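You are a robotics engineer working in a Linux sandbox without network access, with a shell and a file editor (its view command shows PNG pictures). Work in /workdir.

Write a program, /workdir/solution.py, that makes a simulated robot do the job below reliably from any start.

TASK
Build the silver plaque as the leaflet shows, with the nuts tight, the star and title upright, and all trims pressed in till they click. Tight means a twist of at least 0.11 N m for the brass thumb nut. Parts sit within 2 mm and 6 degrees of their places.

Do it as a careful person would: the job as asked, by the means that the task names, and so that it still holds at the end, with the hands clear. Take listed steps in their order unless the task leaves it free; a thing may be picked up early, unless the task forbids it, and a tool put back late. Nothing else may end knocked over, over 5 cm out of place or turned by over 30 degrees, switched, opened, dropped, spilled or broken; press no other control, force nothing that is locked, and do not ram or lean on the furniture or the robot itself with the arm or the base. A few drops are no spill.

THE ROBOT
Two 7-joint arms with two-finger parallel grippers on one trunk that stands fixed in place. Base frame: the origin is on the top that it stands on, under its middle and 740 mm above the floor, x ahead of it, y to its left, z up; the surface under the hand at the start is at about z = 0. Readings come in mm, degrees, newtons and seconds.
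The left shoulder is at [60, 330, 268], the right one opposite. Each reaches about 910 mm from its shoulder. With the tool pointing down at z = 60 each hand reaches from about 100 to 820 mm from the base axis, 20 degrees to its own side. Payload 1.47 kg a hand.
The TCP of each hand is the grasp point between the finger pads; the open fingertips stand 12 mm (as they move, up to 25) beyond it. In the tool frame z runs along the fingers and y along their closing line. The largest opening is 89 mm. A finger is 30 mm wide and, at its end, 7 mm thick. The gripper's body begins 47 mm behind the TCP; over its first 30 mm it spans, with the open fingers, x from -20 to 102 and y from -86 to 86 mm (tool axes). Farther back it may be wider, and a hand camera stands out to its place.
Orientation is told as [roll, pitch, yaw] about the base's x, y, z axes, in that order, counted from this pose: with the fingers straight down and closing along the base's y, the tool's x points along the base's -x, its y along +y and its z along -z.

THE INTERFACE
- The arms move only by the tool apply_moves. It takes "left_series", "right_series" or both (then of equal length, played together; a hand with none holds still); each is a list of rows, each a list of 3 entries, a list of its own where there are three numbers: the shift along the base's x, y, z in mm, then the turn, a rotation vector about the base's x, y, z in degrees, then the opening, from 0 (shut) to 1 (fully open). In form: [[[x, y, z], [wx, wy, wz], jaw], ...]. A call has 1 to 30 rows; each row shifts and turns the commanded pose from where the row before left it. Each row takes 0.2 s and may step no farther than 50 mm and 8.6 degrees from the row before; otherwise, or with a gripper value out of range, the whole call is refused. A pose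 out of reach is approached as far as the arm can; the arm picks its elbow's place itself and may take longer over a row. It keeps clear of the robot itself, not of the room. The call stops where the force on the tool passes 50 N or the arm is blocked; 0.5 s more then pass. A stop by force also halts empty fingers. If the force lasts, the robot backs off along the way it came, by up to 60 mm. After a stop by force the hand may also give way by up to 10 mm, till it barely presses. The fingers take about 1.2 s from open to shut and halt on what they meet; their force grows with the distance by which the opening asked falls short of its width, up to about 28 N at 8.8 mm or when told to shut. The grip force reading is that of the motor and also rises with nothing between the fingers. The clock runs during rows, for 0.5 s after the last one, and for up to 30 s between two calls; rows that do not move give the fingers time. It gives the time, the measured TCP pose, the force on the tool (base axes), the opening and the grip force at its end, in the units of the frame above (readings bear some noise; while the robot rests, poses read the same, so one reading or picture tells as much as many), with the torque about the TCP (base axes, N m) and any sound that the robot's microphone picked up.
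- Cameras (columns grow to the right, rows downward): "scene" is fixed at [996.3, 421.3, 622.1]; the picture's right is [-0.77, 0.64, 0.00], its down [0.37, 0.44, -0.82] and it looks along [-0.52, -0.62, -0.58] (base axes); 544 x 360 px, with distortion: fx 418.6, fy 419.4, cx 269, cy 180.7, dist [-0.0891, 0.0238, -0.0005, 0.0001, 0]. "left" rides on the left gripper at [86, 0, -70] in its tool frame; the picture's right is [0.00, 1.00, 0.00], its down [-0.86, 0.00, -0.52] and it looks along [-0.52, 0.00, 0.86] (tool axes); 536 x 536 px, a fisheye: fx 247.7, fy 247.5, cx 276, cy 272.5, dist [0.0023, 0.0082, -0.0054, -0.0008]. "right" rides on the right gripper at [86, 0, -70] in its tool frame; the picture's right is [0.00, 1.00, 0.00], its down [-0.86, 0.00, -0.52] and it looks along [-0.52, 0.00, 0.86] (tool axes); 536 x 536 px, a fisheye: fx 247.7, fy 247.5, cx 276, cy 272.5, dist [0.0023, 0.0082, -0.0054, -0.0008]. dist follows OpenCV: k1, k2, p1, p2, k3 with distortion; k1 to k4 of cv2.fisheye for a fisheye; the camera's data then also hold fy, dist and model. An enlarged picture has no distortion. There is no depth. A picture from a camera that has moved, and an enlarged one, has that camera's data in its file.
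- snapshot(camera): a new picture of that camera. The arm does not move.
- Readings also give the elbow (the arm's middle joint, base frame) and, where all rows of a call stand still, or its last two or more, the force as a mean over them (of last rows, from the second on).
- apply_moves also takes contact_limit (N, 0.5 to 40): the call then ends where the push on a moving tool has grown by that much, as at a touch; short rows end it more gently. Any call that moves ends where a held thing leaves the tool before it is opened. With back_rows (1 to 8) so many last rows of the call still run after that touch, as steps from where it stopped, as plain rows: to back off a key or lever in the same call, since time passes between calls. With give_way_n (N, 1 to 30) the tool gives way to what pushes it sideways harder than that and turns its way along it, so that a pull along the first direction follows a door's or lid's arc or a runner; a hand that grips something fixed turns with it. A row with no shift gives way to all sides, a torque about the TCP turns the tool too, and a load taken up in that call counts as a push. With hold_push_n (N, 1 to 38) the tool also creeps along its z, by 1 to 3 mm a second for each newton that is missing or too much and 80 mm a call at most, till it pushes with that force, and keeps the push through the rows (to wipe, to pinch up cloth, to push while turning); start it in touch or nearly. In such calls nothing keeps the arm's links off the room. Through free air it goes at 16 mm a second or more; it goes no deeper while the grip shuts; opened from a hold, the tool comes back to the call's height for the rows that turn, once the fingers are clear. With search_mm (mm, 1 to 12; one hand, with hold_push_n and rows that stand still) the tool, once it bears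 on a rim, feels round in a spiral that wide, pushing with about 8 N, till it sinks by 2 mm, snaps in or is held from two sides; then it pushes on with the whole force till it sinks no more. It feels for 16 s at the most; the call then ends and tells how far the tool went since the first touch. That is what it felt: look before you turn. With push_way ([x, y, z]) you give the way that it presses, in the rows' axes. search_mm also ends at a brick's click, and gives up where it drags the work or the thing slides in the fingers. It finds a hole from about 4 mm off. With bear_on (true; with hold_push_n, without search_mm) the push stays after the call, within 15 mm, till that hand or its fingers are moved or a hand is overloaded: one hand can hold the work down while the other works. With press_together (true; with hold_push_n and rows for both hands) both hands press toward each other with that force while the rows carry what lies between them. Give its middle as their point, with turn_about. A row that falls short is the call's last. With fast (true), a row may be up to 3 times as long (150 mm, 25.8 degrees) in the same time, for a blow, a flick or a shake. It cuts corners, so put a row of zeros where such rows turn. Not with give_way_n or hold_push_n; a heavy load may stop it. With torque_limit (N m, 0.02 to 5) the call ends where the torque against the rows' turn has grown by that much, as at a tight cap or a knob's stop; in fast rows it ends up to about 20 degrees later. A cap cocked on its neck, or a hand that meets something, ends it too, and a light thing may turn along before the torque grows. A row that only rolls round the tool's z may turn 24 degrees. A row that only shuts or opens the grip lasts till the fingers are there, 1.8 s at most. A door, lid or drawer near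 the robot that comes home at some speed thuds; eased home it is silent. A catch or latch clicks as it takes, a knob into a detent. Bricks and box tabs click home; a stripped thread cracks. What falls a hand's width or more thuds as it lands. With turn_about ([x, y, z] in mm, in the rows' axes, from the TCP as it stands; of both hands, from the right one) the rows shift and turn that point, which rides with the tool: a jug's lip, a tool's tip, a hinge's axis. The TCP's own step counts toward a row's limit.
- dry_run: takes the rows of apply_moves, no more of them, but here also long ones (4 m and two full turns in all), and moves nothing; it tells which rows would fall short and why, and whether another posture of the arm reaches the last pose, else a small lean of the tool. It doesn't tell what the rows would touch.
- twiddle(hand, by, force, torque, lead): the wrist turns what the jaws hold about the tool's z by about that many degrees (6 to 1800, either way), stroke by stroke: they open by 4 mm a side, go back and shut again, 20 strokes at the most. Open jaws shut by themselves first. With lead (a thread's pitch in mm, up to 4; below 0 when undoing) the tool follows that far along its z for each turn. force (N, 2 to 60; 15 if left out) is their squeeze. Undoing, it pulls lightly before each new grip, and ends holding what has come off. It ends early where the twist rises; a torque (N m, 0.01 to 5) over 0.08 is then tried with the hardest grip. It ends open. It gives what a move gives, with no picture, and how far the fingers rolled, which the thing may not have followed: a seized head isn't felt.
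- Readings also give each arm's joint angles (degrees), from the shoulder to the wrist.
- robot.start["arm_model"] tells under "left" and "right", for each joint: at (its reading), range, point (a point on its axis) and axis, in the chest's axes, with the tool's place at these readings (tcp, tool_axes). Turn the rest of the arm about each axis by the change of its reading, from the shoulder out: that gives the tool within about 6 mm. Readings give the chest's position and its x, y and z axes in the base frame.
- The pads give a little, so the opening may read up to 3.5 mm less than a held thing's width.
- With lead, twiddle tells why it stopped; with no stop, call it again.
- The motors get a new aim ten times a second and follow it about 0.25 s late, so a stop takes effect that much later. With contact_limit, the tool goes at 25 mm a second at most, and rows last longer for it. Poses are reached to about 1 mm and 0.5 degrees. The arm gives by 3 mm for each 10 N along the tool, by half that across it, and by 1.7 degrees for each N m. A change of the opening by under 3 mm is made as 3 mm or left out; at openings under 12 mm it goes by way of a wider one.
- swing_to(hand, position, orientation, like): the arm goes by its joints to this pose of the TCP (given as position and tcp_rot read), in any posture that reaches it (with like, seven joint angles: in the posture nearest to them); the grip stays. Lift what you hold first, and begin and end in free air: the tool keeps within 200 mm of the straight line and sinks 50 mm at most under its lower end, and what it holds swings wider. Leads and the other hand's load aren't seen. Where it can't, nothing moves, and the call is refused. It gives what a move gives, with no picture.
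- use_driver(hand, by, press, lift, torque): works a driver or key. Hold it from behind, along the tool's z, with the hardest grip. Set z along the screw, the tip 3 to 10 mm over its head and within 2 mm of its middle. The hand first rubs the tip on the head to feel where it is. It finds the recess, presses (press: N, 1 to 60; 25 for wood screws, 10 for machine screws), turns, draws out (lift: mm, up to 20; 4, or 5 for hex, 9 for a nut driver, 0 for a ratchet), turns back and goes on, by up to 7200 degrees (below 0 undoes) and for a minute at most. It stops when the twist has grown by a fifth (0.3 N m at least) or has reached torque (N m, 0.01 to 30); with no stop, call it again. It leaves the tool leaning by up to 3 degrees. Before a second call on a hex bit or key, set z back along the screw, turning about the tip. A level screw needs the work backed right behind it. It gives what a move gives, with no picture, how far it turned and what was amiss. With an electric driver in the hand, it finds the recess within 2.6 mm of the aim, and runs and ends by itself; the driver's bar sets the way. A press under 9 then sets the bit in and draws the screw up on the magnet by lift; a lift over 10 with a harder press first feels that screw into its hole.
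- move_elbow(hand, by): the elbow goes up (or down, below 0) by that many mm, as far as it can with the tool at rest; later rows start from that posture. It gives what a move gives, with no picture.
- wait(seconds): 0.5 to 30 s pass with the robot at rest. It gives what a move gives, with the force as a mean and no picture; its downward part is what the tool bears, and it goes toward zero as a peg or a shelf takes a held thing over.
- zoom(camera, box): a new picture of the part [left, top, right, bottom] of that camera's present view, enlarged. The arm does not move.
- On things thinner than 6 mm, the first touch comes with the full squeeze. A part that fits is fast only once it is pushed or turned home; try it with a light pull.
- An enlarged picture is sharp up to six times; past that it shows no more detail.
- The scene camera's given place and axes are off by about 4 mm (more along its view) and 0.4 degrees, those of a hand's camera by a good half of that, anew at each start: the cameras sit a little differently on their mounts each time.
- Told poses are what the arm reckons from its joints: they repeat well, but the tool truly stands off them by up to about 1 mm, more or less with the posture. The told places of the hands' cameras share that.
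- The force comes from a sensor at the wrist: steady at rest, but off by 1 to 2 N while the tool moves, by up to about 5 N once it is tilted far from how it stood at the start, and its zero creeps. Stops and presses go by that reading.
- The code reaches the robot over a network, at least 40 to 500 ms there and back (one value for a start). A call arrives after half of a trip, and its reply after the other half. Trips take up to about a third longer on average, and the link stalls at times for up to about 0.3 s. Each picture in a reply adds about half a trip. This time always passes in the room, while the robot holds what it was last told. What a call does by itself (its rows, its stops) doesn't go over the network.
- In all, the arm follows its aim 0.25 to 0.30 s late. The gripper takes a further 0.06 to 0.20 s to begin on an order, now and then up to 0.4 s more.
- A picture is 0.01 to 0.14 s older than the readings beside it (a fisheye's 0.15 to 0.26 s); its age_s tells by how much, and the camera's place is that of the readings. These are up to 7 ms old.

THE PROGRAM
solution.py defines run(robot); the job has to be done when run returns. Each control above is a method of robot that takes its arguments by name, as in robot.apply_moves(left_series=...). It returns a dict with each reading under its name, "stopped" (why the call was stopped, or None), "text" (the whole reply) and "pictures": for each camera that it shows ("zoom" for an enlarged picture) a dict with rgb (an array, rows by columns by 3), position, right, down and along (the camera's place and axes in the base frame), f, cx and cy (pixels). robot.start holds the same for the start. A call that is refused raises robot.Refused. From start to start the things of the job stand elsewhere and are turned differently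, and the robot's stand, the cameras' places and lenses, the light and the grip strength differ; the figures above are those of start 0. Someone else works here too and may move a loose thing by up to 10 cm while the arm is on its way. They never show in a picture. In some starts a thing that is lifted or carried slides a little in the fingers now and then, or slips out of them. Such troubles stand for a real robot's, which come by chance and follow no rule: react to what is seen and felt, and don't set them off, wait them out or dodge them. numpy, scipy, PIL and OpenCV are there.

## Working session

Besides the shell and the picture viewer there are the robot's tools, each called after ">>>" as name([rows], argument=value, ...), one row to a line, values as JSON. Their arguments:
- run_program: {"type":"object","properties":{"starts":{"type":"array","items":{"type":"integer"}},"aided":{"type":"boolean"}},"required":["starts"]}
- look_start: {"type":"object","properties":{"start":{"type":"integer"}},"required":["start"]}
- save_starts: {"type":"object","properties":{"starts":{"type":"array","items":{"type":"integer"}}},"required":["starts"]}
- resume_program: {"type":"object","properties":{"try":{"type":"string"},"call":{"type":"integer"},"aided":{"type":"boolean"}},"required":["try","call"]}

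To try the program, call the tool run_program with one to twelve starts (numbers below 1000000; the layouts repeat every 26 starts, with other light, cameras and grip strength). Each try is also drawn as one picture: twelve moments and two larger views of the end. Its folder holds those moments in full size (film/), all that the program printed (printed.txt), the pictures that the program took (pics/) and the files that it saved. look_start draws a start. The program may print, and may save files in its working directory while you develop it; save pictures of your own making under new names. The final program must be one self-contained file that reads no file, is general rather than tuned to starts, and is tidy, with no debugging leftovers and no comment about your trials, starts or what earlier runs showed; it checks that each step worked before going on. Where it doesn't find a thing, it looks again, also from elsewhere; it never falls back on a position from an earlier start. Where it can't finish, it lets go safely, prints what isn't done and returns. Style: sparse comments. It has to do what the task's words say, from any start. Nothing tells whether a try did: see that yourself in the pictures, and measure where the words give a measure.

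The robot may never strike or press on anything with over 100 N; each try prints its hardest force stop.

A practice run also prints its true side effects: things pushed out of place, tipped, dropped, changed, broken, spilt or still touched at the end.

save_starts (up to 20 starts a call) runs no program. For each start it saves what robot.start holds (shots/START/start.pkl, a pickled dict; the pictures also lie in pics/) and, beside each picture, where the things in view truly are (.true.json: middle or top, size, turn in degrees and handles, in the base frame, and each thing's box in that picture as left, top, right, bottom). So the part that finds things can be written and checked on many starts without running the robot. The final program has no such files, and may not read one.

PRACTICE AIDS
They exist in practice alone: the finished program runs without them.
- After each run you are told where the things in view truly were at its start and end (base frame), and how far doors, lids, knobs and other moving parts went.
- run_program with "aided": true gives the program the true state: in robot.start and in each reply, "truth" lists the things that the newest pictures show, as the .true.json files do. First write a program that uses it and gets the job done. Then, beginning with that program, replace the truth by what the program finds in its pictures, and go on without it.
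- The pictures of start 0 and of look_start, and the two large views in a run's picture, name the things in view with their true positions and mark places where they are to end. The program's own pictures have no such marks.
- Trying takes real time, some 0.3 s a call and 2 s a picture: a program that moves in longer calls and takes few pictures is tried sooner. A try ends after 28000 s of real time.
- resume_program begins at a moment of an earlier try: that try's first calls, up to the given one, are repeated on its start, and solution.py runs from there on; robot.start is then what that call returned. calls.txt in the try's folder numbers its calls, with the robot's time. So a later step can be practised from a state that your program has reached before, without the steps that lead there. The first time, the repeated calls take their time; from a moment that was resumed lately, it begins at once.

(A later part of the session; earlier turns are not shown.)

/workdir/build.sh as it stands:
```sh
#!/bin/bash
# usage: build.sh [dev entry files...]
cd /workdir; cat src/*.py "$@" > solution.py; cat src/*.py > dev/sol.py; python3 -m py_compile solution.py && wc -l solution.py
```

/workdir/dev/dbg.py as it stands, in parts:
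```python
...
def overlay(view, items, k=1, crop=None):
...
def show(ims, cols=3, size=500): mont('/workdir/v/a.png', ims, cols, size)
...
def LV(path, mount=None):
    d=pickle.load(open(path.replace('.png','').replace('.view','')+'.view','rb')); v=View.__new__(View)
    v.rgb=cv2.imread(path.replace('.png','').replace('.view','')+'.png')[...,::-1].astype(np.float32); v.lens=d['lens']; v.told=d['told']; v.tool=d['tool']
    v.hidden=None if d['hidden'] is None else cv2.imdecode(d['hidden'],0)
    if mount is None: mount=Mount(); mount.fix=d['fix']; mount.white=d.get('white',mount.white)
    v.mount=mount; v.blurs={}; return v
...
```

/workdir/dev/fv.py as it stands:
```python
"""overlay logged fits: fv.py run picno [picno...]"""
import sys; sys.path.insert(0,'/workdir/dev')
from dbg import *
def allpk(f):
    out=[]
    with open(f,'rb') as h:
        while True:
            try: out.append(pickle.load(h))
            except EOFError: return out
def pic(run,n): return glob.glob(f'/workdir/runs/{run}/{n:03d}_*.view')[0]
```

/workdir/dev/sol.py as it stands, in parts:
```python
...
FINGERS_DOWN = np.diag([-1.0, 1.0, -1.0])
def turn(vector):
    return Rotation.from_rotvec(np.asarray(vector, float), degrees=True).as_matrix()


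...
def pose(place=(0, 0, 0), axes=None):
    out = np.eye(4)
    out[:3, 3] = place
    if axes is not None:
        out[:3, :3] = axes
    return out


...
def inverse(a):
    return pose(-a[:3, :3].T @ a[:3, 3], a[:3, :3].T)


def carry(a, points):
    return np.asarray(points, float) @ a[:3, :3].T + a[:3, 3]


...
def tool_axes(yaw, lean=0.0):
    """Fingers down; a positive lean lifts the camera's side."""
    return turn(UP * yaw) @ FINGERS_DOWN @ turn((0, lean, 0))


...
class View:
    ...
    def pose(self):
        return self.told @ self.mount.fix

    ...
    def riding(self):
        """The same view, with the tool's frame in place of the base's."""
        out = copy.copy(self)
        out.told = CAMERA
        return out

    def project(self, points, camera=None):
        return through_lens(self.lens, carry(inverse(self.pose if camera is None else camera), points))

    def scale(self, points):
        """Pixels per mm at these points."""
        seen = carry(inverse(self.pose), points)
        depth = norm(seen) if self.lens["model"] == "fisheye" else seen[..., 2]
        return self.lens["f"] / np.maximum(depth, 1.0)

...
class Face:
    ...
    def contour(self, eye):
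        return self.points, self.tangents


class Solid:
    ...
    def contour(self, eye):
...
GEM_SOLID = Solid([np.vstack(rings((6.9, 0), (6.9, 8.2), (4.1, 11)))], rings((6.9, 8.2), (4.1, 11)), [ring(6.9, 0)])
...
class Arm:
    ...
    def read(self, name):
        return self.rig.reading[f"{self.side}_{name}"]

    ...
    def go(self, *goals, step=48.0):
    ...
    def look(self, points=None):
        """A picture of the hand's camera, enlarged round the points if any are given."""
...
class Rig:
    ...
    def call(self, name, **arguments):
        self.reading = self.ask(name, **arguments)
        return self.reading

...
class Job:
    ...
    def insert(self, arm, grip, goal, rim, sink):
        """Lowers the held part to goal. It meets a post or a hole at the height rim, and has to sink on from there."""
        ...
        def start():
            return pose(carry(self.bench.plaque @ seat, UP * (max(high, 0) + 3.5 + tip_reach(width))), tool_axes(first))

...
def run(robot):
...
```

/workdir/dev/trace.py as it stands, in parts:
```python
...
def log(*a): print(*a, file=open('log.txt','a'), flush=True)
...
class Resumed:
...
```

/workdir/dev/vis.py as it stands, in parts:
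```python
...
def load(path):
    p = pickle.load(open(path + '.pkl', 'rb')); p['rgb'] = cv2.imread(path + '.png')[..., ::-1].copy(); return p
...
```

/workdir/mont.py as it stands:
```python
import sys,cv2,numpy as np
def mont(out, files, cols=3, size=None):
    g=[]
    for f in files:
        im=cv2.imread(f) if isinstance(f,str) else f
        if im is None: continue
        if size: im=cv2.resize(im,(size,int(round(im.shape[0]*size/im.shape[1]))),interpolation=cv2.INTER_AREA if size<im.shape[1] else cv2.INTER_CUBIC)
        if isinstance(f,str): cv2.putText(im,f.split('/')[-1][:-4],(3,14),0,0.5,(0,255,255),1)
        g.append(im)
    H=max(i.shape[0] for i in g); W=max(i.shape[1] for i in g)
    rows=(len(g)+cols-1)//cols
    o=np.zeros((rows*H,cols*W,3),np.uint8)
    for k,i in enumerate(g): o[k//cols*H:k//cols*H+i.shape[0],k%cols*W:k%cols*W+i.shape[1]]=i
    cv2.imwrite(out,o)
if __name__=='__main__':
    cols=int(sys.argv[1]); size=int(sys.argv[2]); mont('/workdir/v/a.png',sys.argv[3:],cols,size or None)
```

View /workdir/v/a.png

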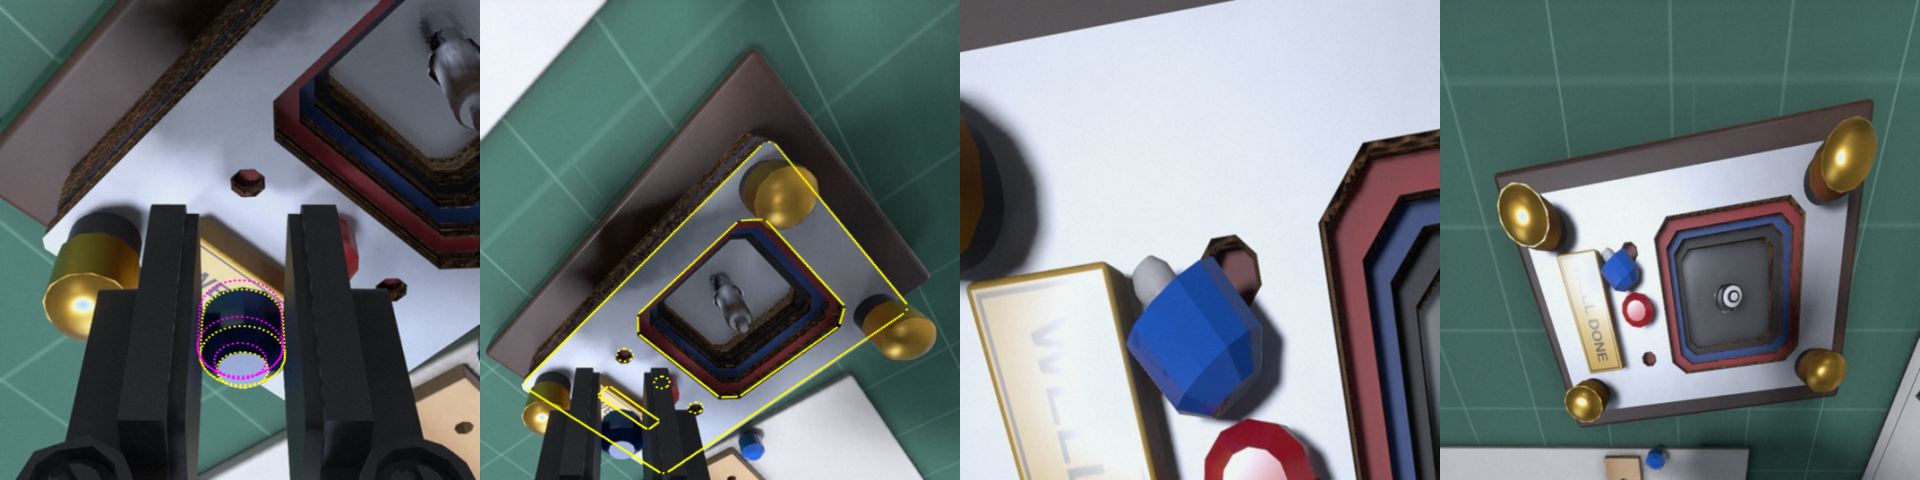

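```bash
cd /workdir && grep "LOCATE blue" runs/023_start50/log.txt | head -4; grep -n "TAKE" runs/023_start50/log.txt | grep -i gem | head -4; cat > /tmp/t2.py <<'E'
import sys; sys.path.insert(0,'/workdir/dev')
from fv import *
r='023_start50'
F=allpk(f'/workdir/runs/{r}/fits.pkl')
ims=[]
v=LV(pic(r,136)); f=[x for x in F if x[0]==136]
ims.append(overlay(v,[(GEM_SOLID,f[0][3])]))
def crop(r,n,F):
    v=LV(pic(r,n)).riding(); f=[x for x in F if x[0]==n]
    c=v.project(carry(f[0][2],GEM_SOLID.points.mean(0)[None]))[0].astype(int)
    im=(255*(v.rgb/255)**0.55).astype(np.uint8)[...,::-1]
    k=5; h=int(v.scale(f[0][2][:3,3])*14); im=cv2.resize(im[c[1]-h:c[1]+h,c[0]-h:c[0]+h],None,fx=k,fy=k,interpolation=cv2.INTER_CUBIC)
    for at,col in ((f[0][3],(0,255,255)),):
        p,_=GEM_SOLID.contour(carry(inverse(at),v.place))
        for q in (v.project(carry(at,p))-c+h+0.5)*k: cv2.circle(im,tuple(int(x) for x in q),1,col,-1)
    return im
ims.append(crop(r,138,F))
for r,i in (('023_start46',3),('023_start44',2)):
    F=allpk(f'/workdir/runs/{r}/fits.pkl'); n=sorted({x[0] for x in F if x[1]=='check_held<bring<put_trim'})[i]; ims.append(crop(r,n,F))
show(ims,4,480)
E
python3 /tmp/t2.py
```

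```text
   LOCATE blue gem [423.3   29.41  10.33] tilt 0 yaw 0.0 q 0.86 from [421.4  29.6  10. ]
   LOCATE blue gem [449.26  93.22  11.89] tilt 0 yaw 0.0 q 0.77 from [448.4  95.6  10. ]
   LOCATE blue gem [431.76 -84.15  53.48] tilt 93 yaw 127.3 q 0.69 from [428.12 -81.03  50.8 ]
   LOCATE blue gem [399.71  51.48  10.59] tilt 0 yaw 0.0 q 0.80 from [399.52  51.13  15.7 ]
782:   TAKE red gem [524.05 263.95  31.03] yaw 90 held [ 7.    0.   26.53] open 22.6 score 11.7
822:   TAKE blue gem [454.26  84.56  37.53] yaw 120 held [-10.     0.    26.53] open 22.6 score 10.4
875:   TAKE blue gem [423.3   29.41  37.03] yaw 120 held [ 0.    0.   26.53] open 22.6 score 7.2
897:   TAKE blue gem [399.71  51.48  37.03] yaw 120 held [ 0.    0.   26.53] open 22.6 score 7.2
```

View /workdir/v/a.png

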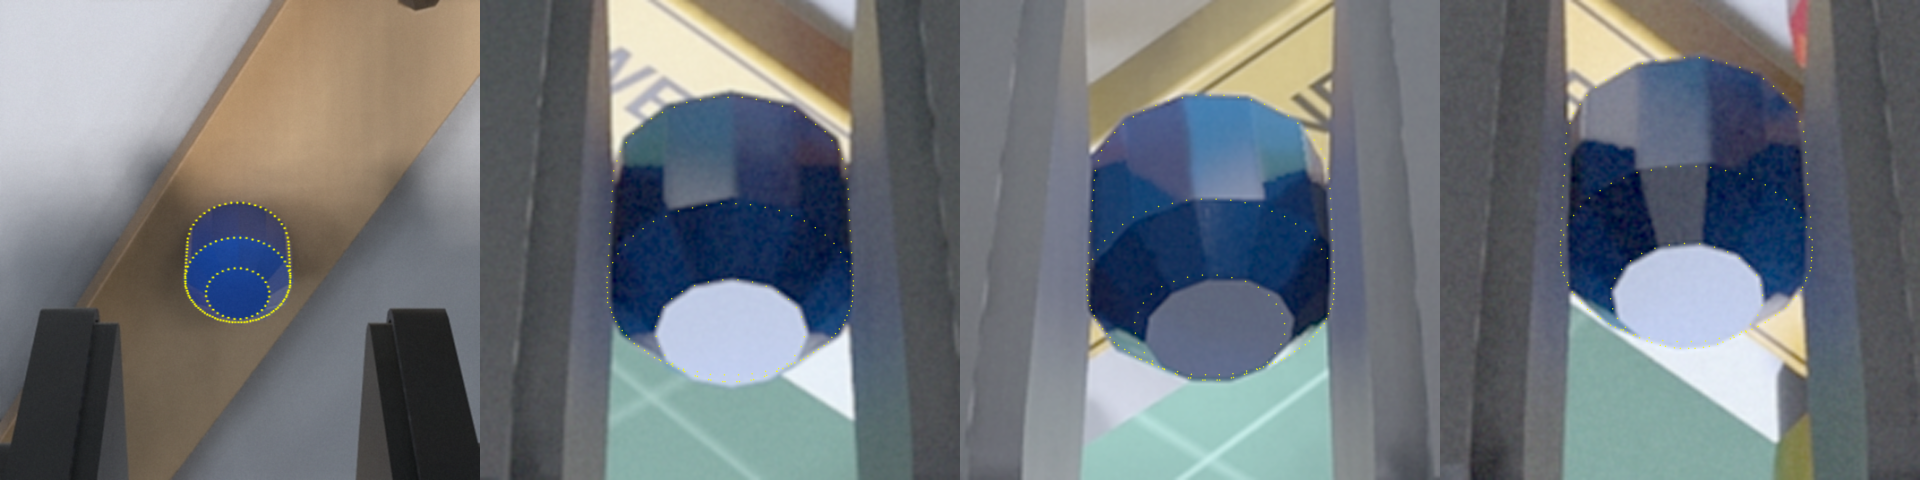

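```bash
cd /workdir && grep -h "LOCATE title" runs/023_start{40,48,50}/log.txt runs/018_start5/log.txt | cut -c1-90; grep -h "LOCATE.*gem" runs/019_start32/log.txt | cut -c1-90; echo; grep -h "LOCATE" runs/023_*/log.txt | python3 -c "
import sys,re,collections,numpy as np
D=collections.defaultdict(list)
for l in sys.stdin:
    m=re.match(r'\s*LOCATE (.*?) \[(.*?)\] tilt (\d+)',l)
    if m and m[3]=='0': D[m[1]].append(float(m[2].split()[2]))
for k,v in D.items(): print(k,np.round(np.sort(v),1))
"; python3 - <<'E'
import json,glob
for s in (6,24):
    for f in glob.glob(f'/workdir/shots/{s}/pics/*scene.true.json'):
        d=json.load(open(f)); d=d if isinstance(d,list) else d.get('things',d)
        print(s,[ (t['name'],t.get('middle'),t.get('size')) for t in d if 'gem' in t['name'] or 'strip' in t['name'] or 'tray' in t['name']])
E
```

```text
   LOCATE title [449.99 298.94  11.19] tilt 1 yaw -179.1 q 0.61 from [449.  299.5  10. ]
   LOCATE title [450.81 250.51  12.47] tilt 2 yaw -179.8 q 0.89 from [449. 250.  10.]
   LOCATE title [449.67 200.41  12.64] tilt 1 yaw 179.9 q 0.91 from [448.4 200.   10. ]
   LOCATE title [449.66 249.88  12.89] tilt 2 yaw -180.0 q 0.78 from [448.4 249.4  10. ]
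   LOCATE red gem [346.91 125.12   3.76] tilt 0 yaw 0.0 q 0.76 from [347.  124.8  10. ]
   LOCATE blue gem [450.13 143.06  11.75] tilt 0 yaw 0.0 q 0.72 from [449. 144.  10.]
   LOCATE blue gem [372.72  77.11  10.19] tilt 0 yaw 0.0 q 0.76 from [370.4  76.8  10. ]

star [5.4 5.5 5.7 5.7 5.7 5.9 5.9 6.  6.  6.3 6.3 7.3]
blue gem [ 4.2  4.2  4.2  4.3  4.4  5.1  9.7  9.9 10.  10.1 10.2 10.2 10.3 10.3
 10.3 10.3 10.3 10.3 10.3 10.4 10.4 10.4 10.4 10.5 10.5 10.5 10.5 10.5
 10.5 10.5 10.6 10.6 10.6 10.6 10.6 10.6 10.6 10.7 10.7 10.7 10.7 10.7
 10.8 10.8 10.8 10.8 10.8 10.9 10.9 10.9 10.9 11.  11.2 11.2 11.9]
collar [-0.2 -0.1 -0.  -0.   0.   0.   0.1  0.1  0.5  0.5  0.6  0.6  0.7  0.7
  0.8  1.   1.5  5.5  5.6  5.6  5.7  5.7  5.8  5.8  5.9  5.9  5.9  5.9
  6.   6.   6.   6.   6.1  6.2  6.2  6.2  6.2  6.3  6.4  6.6  6.6  6.6
  6.6  6.6  6.8  6.8  6.9  6.9  7.1  7.4  7.7]
nut [-0.4 -0.1 -0.1 -0.   0.2  0.2  0.4  0.7  0.7  0.7  0.7  1.1  5.4  5.7
  5.8  5.8  5.8  5.8  5.9  5.9  6.   6.   6.   6.   6.   6.   6.   6.
  6.   6.1  6.1  6.1  6.1  6.2  6.2  6.2  6.2  6.3  6.3  6.4  6.4  6.4
  6.4  6.6  6.6  6.7  6.8  7.   7.2  7.4]
red gem [ 3.6  4.4  4.7 10.  10.  10.  10.1 10.2 10.4 10.8 11.  11.4]
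title [10.6]
6 [('blue gem stud', None, [14.0, 14.0, 16.0])]
24 [('blue gem stud', None, [14.0, 14.0, 16.0])]
```

```bash
cd /workdir && awk '/silver card has slipped/{f=1} f' runs/023_start40/log.txt | grep -v "   pic" | sed -e 's/  */ /g' -e 's/, /,/g' -e 's/ Tz [^ ]*//' | cut -c1-230 | head -30; python3 mont.py 4 450 $(awk '/silver card has slipped/{f=1} f' runs/023_start40/log.txt | grep "   pic" | head -4 | awk '{print "runs/023_start40/"$2".png"}')
```

```text
!!!! TROUBLE the silver card has slipped out ['lay','drop_in','bring','travel','go','play']
#421 686s r grip<release<let_go 1 [474.6,14.5,124.9] [0.2,-0.1,-84.8] F [-0.3,-0.1,-0.3] gap 53.1 0.0 j7 -63.3 E [149,-205,523] 
#422 688s r feel<rise<release 4 [474.6,15.3,139.0] [0.2,-0.1,-84.8] F [-0.2,0.1,-0.2] gap 53.1 0.1 j7 -62.6 E [146,-210,526] 
#423 689s r go<travel<let_go 2 [474.5,15.4,139.0] [0.2,-0.1,-84.8] F [-0.1,-0.2,-0.4] gap 53.1 0.4 j7 -62.6 E [146,-210,526] 
#425 696s r go<travel<look_from 3 [530.3,87.2,135.8] [-0.3,0.1,-90.0] F [0.0,-0.3,-0.2] gap 53.1 0.1 j7 -57.3 E [193,-156,469] 
 fit resting<fit_sheet<see_sheet [534.6 172.17 11.66] tilt 0 yaw 0.0 d [ 4.6 -0.15 -2.34 0. 0. 0.03] q 0.49
 fit resting<fit_sheet<see_sheet [534.6 172.16 11.65] tilt 0 yaw 0.0 d [ 4.6 -0.15 -2.35 0. 0. 0.02] q 0.49
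#427 698s r go<travel<look_from 3 [530.2,172.9,159.7] [-0.1,-0.3,-80.0] F [-0.1,0.0,0.0] gap 53.1 0.0 j7 -58.5 E [223,-123,406] 
#429 702s r go<travel<look_from 14 [529.3,172.5,159.1] [0.1,0.0,180.0] F [-0.1,0.1,-0.3] gap 53.1 0.1 j7 36.8 E [209,-109,401] 
 LOCSHEET silver card [530.84 169.21 -0.27] tilt 1 yaw -0.1 q 0.37 from [530. 172.31 14. ] tilt 0 yaw 0.0
#431 706s r go<travel<look_from 12 [427.4,82.3,135.5] [-0.2,0.0,-90.1] F [-0.1,0.2,-0.2] gap 53.1 0.1 j7 -49.4 E [135,-189,519] 
 fit resting<fit_sheet<see_sheet [426.31 170.99 6.7 ] tilt 0 yaw 179.9 d [-1.69 2.68 -7.3 0. 0. -0.13] q 0.48
 fit resting<fit_sheet<see_sheet [426.34 171.03 6.85] tilt 0 yaw 179.9 d [-1.66 2.72 -7.15 0. 0. -0.13] q 0.48
#433 708s r go<travel<look_from 3 [428.0,168.5,159.3] [0.2,0.1,-80.1] F [0.2,0.4,0.2] gap 53.1 0.1 j7 -53.8 E [150,-145,484] 
#435 711s r go<travel<look_from 14 [428.0,168.0,160.5] [-0.1,0.1,180.0] F [0.1,-0.3,-0.3] gap 53.1 0.1 j7 40.0 E [126,-126,474] 
 LOCSHEET silver card [424.99 169.59 0.55] tilt 3 yaw 179.5 q 0.36 from [428. 168.31 14. ] tilt 0 yaw -180.0
#437 717s r go<travel<look_from 13 [470.2,-385.1,271.4] [-0.1,0.1,-90.0] F [-0.4,-0.1,-0.4] gap 53.1 0.0 j7 -72.2 E [54,-478,526] 
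#439 724s r go<travel<look_from 5 [390.4,-458.4,135.2] [-0.1,0.1,-90.0] F [-0.1,0.0,-0.3] gap 53.1 0.0 j7 -75.3 E [-14,-508,495] 
 fit resting<fit_sheet<see_sheet [ 389.11 -374.78 21.69] tilt 0 yaw 180.0 d [-0.89 -2.29 7.69 0. 0. -0.01] q 0.40
 fit resting<fit_sheet<see_sheet [ 389.11 -374.79 21.69] tilt 0 yaw 180.0 d [-0.89 -2.29 7.69 0. 0. -0.01] q 0.40
#441 725s r go<travel<look_from 3 [389.6,-372.4,160.0] [0.1,-0.2,-80.1] F [0.0,0.0,-0.2] gap 53.1 0.1 j7 -73.0 E [-2,-512,496] 
#443 729s r go<travel<look_from 14 [389.9,-372.9,160.1] [0.2,0.1,-179.9] F [-0.2,0.3,-0.3] gap 53.1 0.1 j7 13.4 E [-7,-432,540] 
 LOCSHEET silver card [ 380.53 -380.69 -0.73] tilt 1 yaw 179.9 q 0.40 from [ 390. -372.49 14. ] tilt 0 yaw -180.0
#445 733s r go<travel<look_from 12 [558.0,-463.2,134.7] [0.0,0.0,-90.1] F [0.1,0.3,-0.2] gap 53.1 0.1 j7 -80.5 E [154,-485,504] 
 fit resting<fit_sheet<see_sheet [ 556.13 -377.38 13.81] tilt 0 yaw -0.1 d [-1.87 -0.89 -0.19 0. 0. -0.11] q 0.39
 fit resting<fit_sheet<see_sheet [ 556.12 -377.38 13.82] tilt 0 yaw -0.1 d [-1.88 -0.89 -0.18 0. 0. -0.11] q 0.39
#447 735s r go<travel<look_from 3 [558.0,-377.2,159.9] [0.1,0.0,-79.9] F [-0.4,0.4,0.1] gap 53.1 0.0 j7 -82.5 E [157,-460,517] 
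#449 738s r go<travel<look_from 14 [558.6,-376.8,159.7] [-0.1,0.0,179.9] F [-0.1,0.3,-0.3] gap 53.1 0.0 j7 7.6 E [158,-406,538] 
 LOCSHEET silver card [ 561.73 -381.83 -5.46] tilt 5 yaw 0.8 q 0.33 from [ 558. -376.49 0. ] tilt 0 yaw 0.0
#451 743s r go<travel<look_from 12 [470.3,-136.2,270.1] [0.3,-0.1,-89.9] F [-0.1,0.3,-0.6] gap 53.1 0.1 j7 -74.9 E [64,-263,558] 
```

View /workdir/v/a.png

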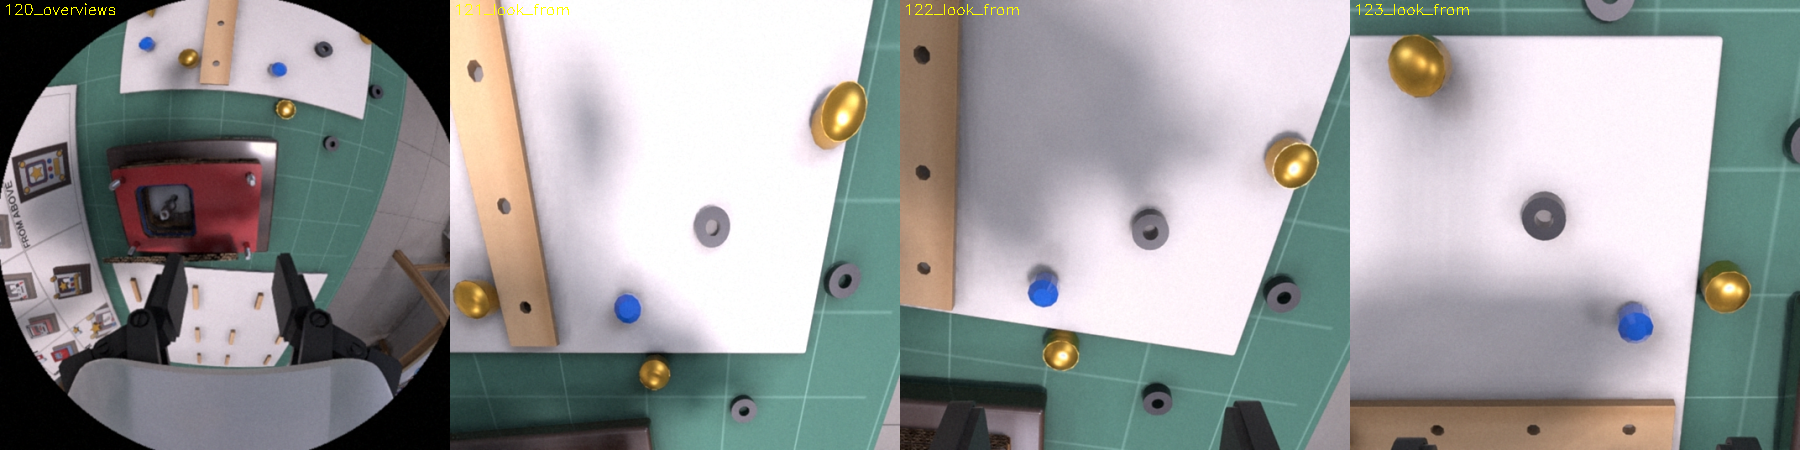

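```bash
cd /workdir && python3 - <<'E'
import re,pickle,subprocess
L=open('/workdir/runs/023_start40/log.txt').read().split('silver card has slipped')[1]
p=re.findall(r'pic (\S+)',L)
w=[q for q in p if pickle.load(open(f'/workdir/runs/023_start40/{q}.view','rb'))['lens']['model']=='fisheye'][:4]
print(w)
import glob
print(sorted(glob.glob('/workdir/runs/023_start40/film/*'))[-3:])
subprocess.run(['python3','mont.py','3','600']+[f'runs/023_start40/{q}.png' for q in w[1:3]]+[sorted(glob.glob('/workdir/runs/023_start40/film/*'))[-1]],cwd='/workdir')
E
grep -n "did not get" -B4 runs/023_start40/log.txt | grep -v "pic" | head -12 | sed -e 's/  */ /g' -e 's/, /,/g' -e 's/ Tz [^ ]*//' | cut -c1-330; grep -n "silver card has slipped" -B8 runs/023_start40/log.txt | grep -v pic| sed -e 's/  */ /g' -e 's/, /,/g' -e 's/ Tz [^ ]*//' | cut -c1-260
```

```text
['120_overviews', '127_look_from', '134_look_from', '141_look_from']
['/workdir/runs/023_start40/film/09_648s.png', '/workdir/runs/023_start40/film/10_724s.png', '/workdir/runs/023_start40/film/11_825s.png']
618- fit resting<fit_sheet<see_sheet [536.48 171.32 6.09] tilt 0 yaw -0.0 d [ 0.48 4.91 -7.91 0. 0. -0.04] q 0.44
619-#469 778s r go<travel<look_from 3 [536.6,78.5,136.7] [0.1,0.1,-90.1] F [-0.7,-0.1,0.0] gap 53.1 0.0 j7 -16.2 E [347,-300,343] ['right hand out of reach,approached as far as the arm can: row 1 (row 1: joint 1 at its end (1 is at the shoulder); short by 45.0 mm and 5.0 degrees)'] 
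620-#470 779s r go<travel<look_from 3 [536.5,78.5,136.6] [0.1,0.1,-90.1] F [-0.7,0.0,0.0] gap 53.1 0.0 j7 -16.2 E [347,-300,343] ['right hand out of reach,approached as far as the arm can: row 1 (row 1: joint 1 at its end (1 is at the shoulder); short by 46.0 mm and 5.0 degrees)'] 
621-#471 780s r go<travel<look_from 3 [536.5,78.5,136.7] [0.1,0.1,-90.1] F [-0.8,-0.1,0.2] gap 53.1 0.0 j7 -16.2 E [347,-300,343] ['right hand out of reach,approached as far as the arm can: row 1 (row 1: joint 1 at its end (1 is at the shoulder); short by 46.0 mm and 5.0 degrees)'] 
622:!!!! TROUBLE the right hand did not get to [536. 166. 160.] ['lay','drop_in','see_sheet','<genexpr>','fit_sheet','look_from','travel','go']
624-#473 785s r go<travel<look_from 2 [536.5,78.5,136.6] [0.1,0.1,-90.1] F [-0.6,0.0,0.0] gap 53.1 0.0 j7 -16.2 E [347,-300,343] ['right hand out of reach,approached as far as the arm can: row 1 (row 1: joint 1 at its end (1 is at the shoulder); short by 11.0 mm and 0.0 degrees)'] 
625-#474 786s r go<travel<look_from 2 [536.5,78.5,136.7] [0.1,0.1,-90.1] F [-0.8,-0.1,0.0] gap 53.1 0.0 j7 -16.2 E [347,-300,343] ['right hand out of reach,approached as far as the arm can: row 1 (row 1: joint 1 at its end (1 is at the shoulder); short by 11.0 mm and 0.0 degrees)'] 
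626-#475 787s r go<travel<look_from 2 [536.5,78.5,136.6] [0.1,0.1,-90.1] F [-0.5,0.1,-0.1] gap 53.1 0.0 j7 -16.2 E [347,-300,343] ['right hand out of reach,approached as far as the arm can: row 1 (row 1: joint 1 at its end (1 is at the shoulder); short by 11.0 mm and 0.0 degrees)'] 
627:!!!! TROUBLE the right hand did not get to [536. 89. 135.] ['lay','drop_in','see_sheet','<genexpr>','fit_sheet','resting','look_from','travel','go']
629-#477 792s r go<travel<look_from 2 [536.5,78.5,136.7] [0.1,0.1,-90.1] F [-0.7,0.0,0.1] gap 53.1 0.0 j7 -16.2 E [347,-300,343] ['right hand out of reach,approached as far as the arm can: row 1 (row 1: joint 1 at its end (1 is at the shoulder); short by 11.0 mm and 0.0 degrees)'] 
630-#478 793s r go<travel<look_from 2 [536.5,78.5,136.6] [0.1,0.1,-90.1] F [-0.6,0.0,0.0] gap 53.1 0.1 j7 -16.2 E [347,-300,343] ['right hand out of reach,approached as far as the arm can: row 1 (row 1: joint 1 at its end (1 is at the shoulder); short by 11.0 mm and 0.0 degrees)'] 
631-#479 794s r go<travel<look_from 2 [536.5,78.5,136.6] [0.1,0.1,-90.1] F [-0.6,-0.1,0.0] gap 53.1 0.2 j7 -16.2 E [347,-300,343] ['right hand out of reach,approached as far as the arm can: row 1 (row 1: joint 1 at its end (1 is at the shoulder); short by 11.0 mm and 0.0 degrees)'] 
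542-#415 677s r feel<take<drop_in 4 [432.2,-369.3,36.9] [0.2,-0.1,-89.8] F [-0.4,0.1,0.2] gap 62.4 0.0 j7 -104.7 E [138,-309,554] 
543-#416 679s r grip<take<drop_in 1 [432.1,-369.3,36.7] [0.2,-0.1,-89.8] F [-0.4,0.3,0.0] gap 54.8 16.4 j7 -104.8 E [138,-309,554] 
544-#417 680s r feel<rise<take 4 [431.4,-368.9,50.3] [0.2,-0.1,-89.7] F [-0.2,-0.1,-0.3] gap 54.8 16.3 j7 -99.9 E [124,-323,559] 
545-#418 684s r go<travel<look_from 11 [435.4,-73.3,135.5] [0.0,0.1,-89.9] F [-0.5,0.4,-0.2] gap 54.8 17.4 j7 -58.0 E [115,-280,556] 
547- fit fit_plaque<see_plaque<bring [435.14 13.04 -0.53] tilt 0 yaw -174.9 d [ 0.59 -0.42 -0.53 0. 0. 0.15] q 0.89
548- fit fit_plaque<see_plaque<bring [435.14 13.04 -0.53] tilt 0 yaw -174.9 d [ 0.59 -0.42 -0.53 0. 0. 0.15] q 0.89
549-#420 685s r go<travel<bring 4 [474.9,14.5,125.0] [0.2,-0.2,-84.8] F [-0.2,0.1,-0.1] gap 48.3 0.0 j7 -63.2 E [149,-205,523] ['stopped in row 4 (right hand): the held thing left the tool; the commanded pose is now the measured one'] 
550:!!!! TROUBLE the silver card has slipped out ['lay','drop_in','bring','travel','go','play']
```

View /workdir/v/a.png

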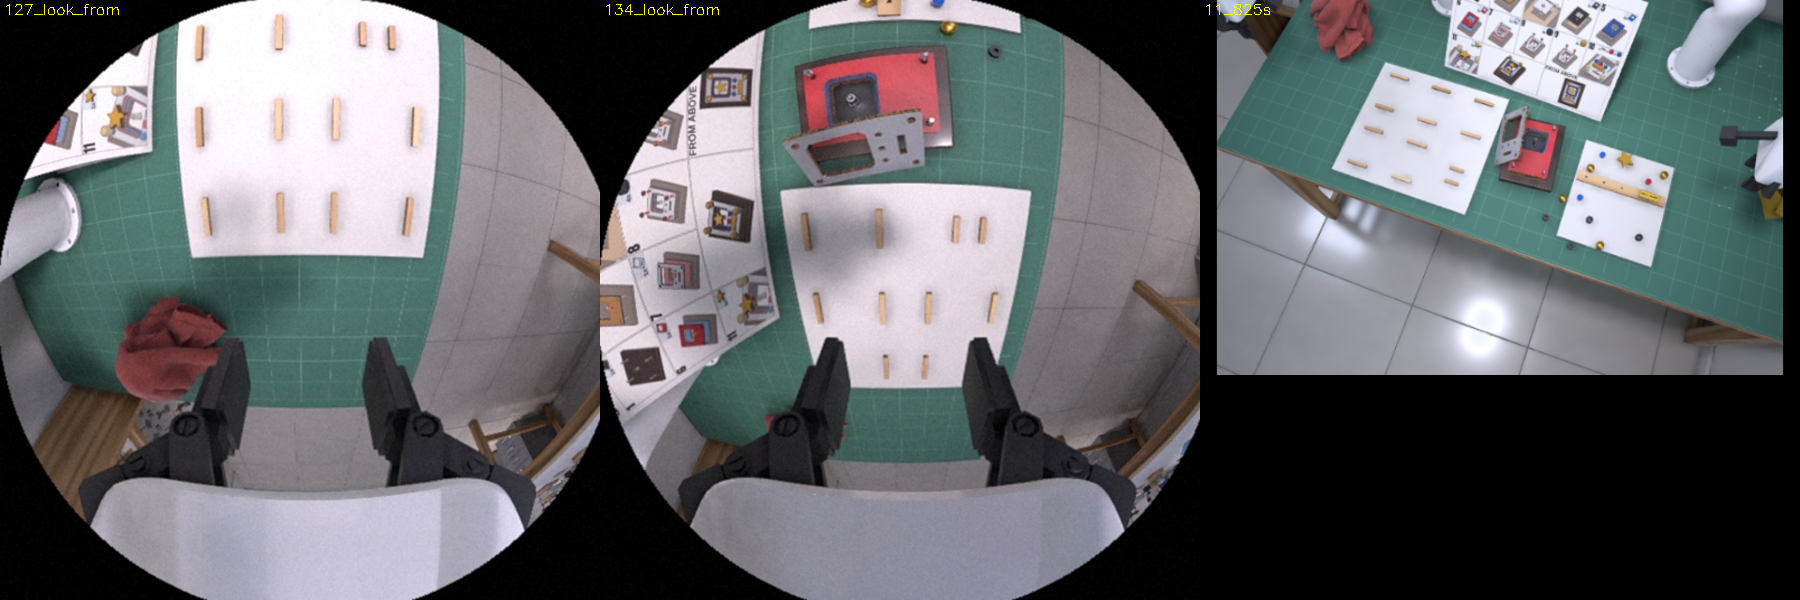

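```bash
cd /workdir && for r in 42 43 47 49; do echo == $r; grep -h leant runs/023_start$r/log.txt | sed -e 's/  */ /g' -e 's/, /,/g' -e 's/ Tz [^ ]*//' -e 's/ gap .* j7/ j7/' | cut -c1-400 | awk 'NR<=3||NR==7||NR==12'; done
```

```text
== 42
#129 229s l go<travel<set_down 11 [570.9,366.9,115.9] [-0.9,63.3,68.9] F [-0.2,-0.5,-1.0] j7 -144.1 E [300,427,415] ['the left upper arm leant on something,up to 55 N','hardest press of base,trunk or arm so far: 55 N','stops so far: 1','stopped in row 9 (left hand): the arm was blocked (upper arm on something outside); the commanded pose is now the measured one'] [-21.4,50.4,-3.6,74.8,43.7,105.4,-
#130 230s l feel<rise<let_go 4 [571.1,365.8,129.8] [-0.8,63.2,68.9] F [0.2,-0.3,-0.3] j7 -143.1 E [297,426,421] ['the left upper arm leant on something,up to 45 N','hardest press of base,trunk or arm so far: 55 N','stops so far: 1'] [-21.5,48.9,-3.4,74.9,43.7,106.2,-143.1]
#131 237s l go<travel<put_back 30 [575.2,410.6,114.7] [0.0,-0.1,-119.4] F [-0.1,0.1,-0.7] j7 38.6 E [207,289,523] ['the left upper arm leant on something,up to 37 N','hardest press of base,trunk or arm so far: 55 N','stops so far: 1'] [28.3,22.5,-40.4,113.6,18.8,50.5,38.6]
#194 374s l go<travel<set_down 11 [572.3,354.5,53.0] [-0.1,64.9,69.7] F [0.2,-0.3,-0.5] j7 -147.6 E [319,423,380] ['the left upper arm leant on something,up to 39 N','hardest press of base,trunk or arm so far: 79 N','stops so far: 2'] [-18.7,57.7,-6.1,73.2,46.6,102.8,-147.6]
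#199 386s l go<travel<look_from 14 [565.8,337.3,110.0] [-0.2,0.3,70.3] F [0.2,-0.4,-0.7] j7 -116.0 E [188,309,536] ['the left upper arm leant on something,up to 28 N','hardest press of base,trunk or arm so far: 79 N','stops so far: 2'] [16.9,16.1,-18.7,118.2,7.5,46.7,-116.0]
== 43
#226 421s r go<travel<look_from 14 [545.9,-506.1,134.6] [0.0,0.1,-90.1] F [0.1,0.1,-0.6] j7 -112.6 E [183,-361,537] ['the right upper arm leant on something,up to 13 N'] [-9.4,15.2,-11.2,114.2,3.9,50.9,-112.6]
== 47
#525 1183s l screw_down<put_nut 30 [527.7,93.9,86.6] [-0.2,-0.1,-91.3] F [0.1,0.8,-0.9] j7 114.2 E [194,257,523] ['the left upper arm leant on something,up to 6 N'] [29.7,20.8,-3.1,114.8,1.8,44.6,114.2]
#526 1192s l screw_down<put_nut 30 [527.0,94.7,85.1] [-0.1,-0.1,-91.4] F [-0.4,0.6,-0.9] j7 114.3 E [195,258,523] ['the left upper arm leant on something,up to 4 N'] [29.1,20.8,-2.5,115.1,1.4,44.2,114.3]
== 49
#557 1040s l start_nut<put_nut 25 [518.0,53.8,87.7] [0.2,-0.2,22.5] F [0.6,0.1,-0.1] j7 -112.9 E [229,300,511] ['the left upper arm leant on something,up to 6 N'] [0.5,26.4,33.4,111.4,-19.7,47.9,-112.9]
#569 1069s l screw_down<put_nut 30 [517.1,53.6,86.1] [-0.2,0.0,-96.0] F [0.2,0.5,-0.6] j7 113.7 E [194,242,519] ['the left upper arm leant on something,up to 6 N'] [34.5,22.5,-3.7,112.1,2.1,45.5,113.7]
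#574 1108s l screw_down<put_nut 30 [517.4,54.1,82.0] [-0.2,-0.1,-96.2] F [0.6,0.3,-0.1] j7 113.6 E [197,242,517] ['the left upper arm leant on something,up to 4 N'] [33.8,22.9,-2.9,112.3,1.8,44.9,113.6]
```

```bash
cd /workdir && for r in 44 45; do echo == $r; grep -B8 "missed the collar" runs/023_start$r/log.txt | grep -v pic| sed -e 's/  */ /g' -e 's/, /,/g' -e 's/ Tz [^ ]*//' -e 's/ j7.*\] / /' | cut -c1-170; awk '/missed the collar/{f=1} f' runs/023_start$r/log.txt | grep LOCATE | head -2; done; echo == 48; grep -B12 "no longer where" runs/023_start48/log.txt | grep -E "confirm|LOCATE|TROUBLE" | cut -c1-170;  awk '/no longer where/{f=1} f' runs/023_start48/log.txt | grep LOCATE | head -2
```

```text
== 44
==== step 11 collar after call 316 real 681
#317 505s l go<travel<confirm 13 [569.7,258.8,77.6] [-0.2,0.2,149.7] F [-0.6,0.3,-0.2] gap 24.4 0.1 
 TAKE collar [569.24 258.11 32.76] yaw 150 held [ 0. 0. 26.76] open 24.6 score 12.4
   LOCATE collar [520.43 333.67   5.95] tilt 0 yaw 0.0 q 0.77 from [519.8  333.96  10.  ]
   LOCATE title [516.54 247.17   2.39] tilt 1 yaw -150.1 q 0.02 from [512.6  245.16  10.  ]
== 45
==== step 11 collar after call 334 real 743
#335 566s l go<travel<confirm 13 [534.1,349.0,77.3] [0.4,-0.1,149.8] F [0.0,-0.2,0.4] gap 24.8 0.1 
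 TAKE collar [534.7 348.16 32.76] yaw 150 held [ 0. 0. 26.76] open 24.6 score 12.4
   LOCATE collar [525.68 259.85   6.25] tilt 0 yaw 0.0 q 0.81 from [526.4  261.13  10.  ]
== 48
#405 691s l go<travel<confirm 13 [547.3, 120.8, 78.8] [-0.1, -0.2, 150.1] F [-0.2, -0.2, 0.1] Tz 0.0 gap 26.9 0.1 j7 -39.6 E [145, 112, 452]  
   pic 120_confirm
   fit confirm<pick<fetch [548.1 120.4   6. ] tilt 0 yaw 0.0 d [-0.21 -0.02  0.    0.    0.    0.  ] q 0.01
   LOCATE nut [511.86 106.34   5.42] tilt 0 yaw 0.0 q 0.81 from [548.32 120.42  14.  ]
!!!! TROUBLE the nut is no longer where it was ['put_nut', 'start_nut', 'fetch', 'pick', 'look_again']
   LOCATE nut [581.62 209.67   5.99] tilt 0 yaw 0.0 q 0.80 from [580.4  211.59  10.  ]
```

```bash
cd /workdir && ls runs/023_start42/film | tr '\n' ' '; cat runs/023_start42/printed.txt | head -5; sed -n '/^#127 /,/^#134 /p;/^#159 /,/^#165 /p' runs/023_start42/log.txt | grep -v "pic" | sed -e 's/  */ /g' -e 's/, /,/g' -e 's/ Tz [^ ]*//' -e 's/ gap .* j7/ j7/' -e "s/'hardest press[^']*',//" -e "s/'stops so far[^']*'//" | cut -c1-300; python3 mont.py 3 640 runs/023_start42/film/0[012]_*.png
```

```text
00_0s.png 01_56s.png 02_107s.png 03_178s.png 04_285s.png 05_440s.png 06_714s.png 07_883s.png 08_1094s.png 09_1348s.png 10_1661s.png 11_1988s.png setting the small parts upright: the left hand did not get to [570. 368.  57.]
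setting the small parts upright: the left hand did not get to [571. 368.  57.]
silver card: the silver card has slipped out
collar: the collar has slipped out
The plaque is built.
#127 219s l feel<rise<take 5 [575.3,418.4,44.2] [-0.2,0.2,-86.8] F [0.2,-0.2,-0.9] j7 61.6 E [246,262,490] 
#128 226s l go<travel<set_down 30 [571.0,367.3,112.8] [-0.1,8.0,70.0] F [-0.8,-0.3,0.0] j7 -126.2 E [204,329,529] 
#129 229s l go<travel<set_down 11 [570.9,366.9,115.9] [-0.9,63.3,68.9] F [-0.2,-0.5,-1.0] j7 -144.1 E [300,427,415] ['the left upper arm leant on something,up to 55 N',,'stopped in row 9 (left hand): the arm was blocked (upper arm on something outside); the commanded pose is now the measured one'] [
!!!! TROUBLE the left hand did not get to [570. 368. 57.] ['tidy_all','<genexpr>','tidy','set_down','travel','go']
#130 230s l feel<rise<let_go 4 [571.1,365.8,129.8] [-0.8,63.2,68.9] F [0.2,-0.3,-0.3] j7 -143.1 E [297,426,421] ['the left upper arm leant on something,up to 45 N',] [-21.5,48.9,-3.4,74.9,43.7,106.2,-143.1]
#131 237s l go<travel<put_back 30 [575.2,410.6,114.7] [0.0,-0.1,-119.4] F [-0.1,0.1,-0.7] j7 38.6 E [207,289,523] ['the left upper arm leant on something,up to 37 N',] [28.3,22.5,-40.4,113.6,18.8,50.5,38.6]
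#132 240s l go<travel<put_back 8 [575.7,419.7,54.0] [0.0,-0.1,-86.7] F [-0.4,-0.1,-0.3] j7 63.8 E [240,273,498] [] 
#133 244s l feel<put_back<let_go 18 [575.7,419.2,29.6] [0.0,-0.1,-86.8] F [0.3,0.2,-0.1] j7 62.2 E [252,272,488] [,'stopped in row 18 (left hand): the force on th'] 
#134 246s l grip<release<put_back 1 [575.7,419.2,29.6] [0.0,-0.1,-86.8] F [0.2,0.1,-0.4] j7 62.2 E [252,272,488] [] 
#160 292s l feel<rise<take 4 [575.5,418.0,43.6] [-0.1,0.0,-87.0] F [0.3,-0.4,-0.5] j7 61.0 E [247,261,490] [] 
#161 300s l go<travel<set_down 30 [570.5,367.8,113.0] [-0.2,8.1,69.8] F [0.0,0.4,-0.5] j7 -127.0 E [204,326,529] [] 
#162 303s l go<travel<set_down 11 [571.2,368.4,97.4] [-0.8,64.7,69.4] F [0.2,-0.6,0.2] j7 -144.8 E [305,433,401] ['the left upper arm leant on something,up to 79 N',,'stopped in row 11 (left hand): the arm was blocked (upper arm on something outside); the commanded pose is now the measured one'] [-2
!!!! TROUBLE the left hand did not get to [571. 368. 57.] ['tidy_all','<genexpr>','tidy','set_down','travel','go']
#163 304s l feel<rise<let_go 4 [571.2,368.1,111.4] [-0.7,64.7,69.6] F [0.1,-0.6,-0.6] j7 -143.8 E [302,433,408] ['the left upper arm leant on something,up to 59 N',] [-22.4,51.8,-2.7,73.8,44.0,105.9,-143.8]
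#164 311s l go<travel<put_back 30 [575.5,410.5,111.6] [-0.2,0.0,-119.7] F [-0.3,0.1,-1.0] j7 37.4 E [210,284,521] ['the left upper arm leant on something,up to 31 N',] [29.9,23.6,-42.1,113.5,20.2,50.5,37.4]
#165 314s l go<travel<put_back 8 [576.4,418.8,54.4] [-0.1,0.0,-87.3] F [-0.2,0.1,-0.4] j7 61.6 E [242,264,494] [] 
```

View /workdir/v/a.png

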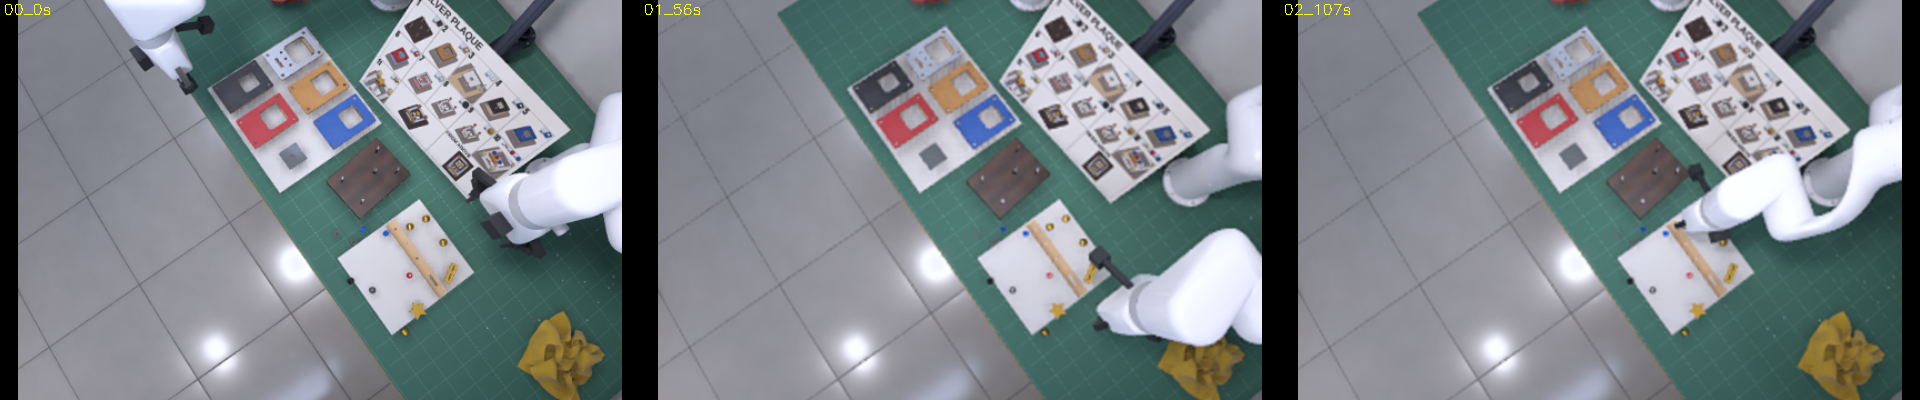

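```bash
cd /workdir && sed -n '127,130p' runs/023_start42/calls.txt | cut -c1-150; cat > dev/x1.py <<'E'
def run(robot):
    job=Job(Resumed(robot)); L,R=job.left,job.right; L.opening=L.gap-3
    print(robot.start.keys()); 
    def swing(arm,goal,**k):
        rot=Rotation.from_matrix(goal[:3,:3]@FINGERS_DOWN.T).as_euler('xyz',degrees=True)
        r=job.rig.call('swing_to',hand=arm.side,position=goal[:3,3].tolist(),orientation=rot.tolist(),**k); arm.aim=arm.at; print(r['text'][-300:],r[arm.side+'_joint angles'])
    q=R.read('joint angles'); home=R.at
    swing(R,pose((480,-150,330),turn((110,0,0))@tool_axes(-90)))
    R.look(); p=robot.snapshot(camera='scene')['pictures']['scene']; print('scene',p['position'])
    for lean in (25,35,42,48,54,58,61):
        try: L.go(pose((571,367,113),tool_axes(70,lean)))
        except Trouble as t: print(t)
        t=job.rig.reading['text']; print(lean,L.read('joint angles'),L.read('elbow'),[l for l in t.split('\n') if 'leant' in l])
        if 'leant' in t: break
    R.look(); cv2.imwrite('scene.png',robot.snapshot(camera='scene')['pictures']['scene']['rgb'][...,::-1])
    swing(R,pose((700,-50,330),turn((0,0,25))@turn((110,0,0))@tool_axes(-90)))
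    R.look()
    swing(R,home,like=q)
E
./build.sh dev/trace.py dev/x1.py
```

```text
127 218.7 s apply_moves
128 226.4 s apply_moves
129 228.8 s apply_moves
130 230.5 s apply_moves
1964 solution.py
```

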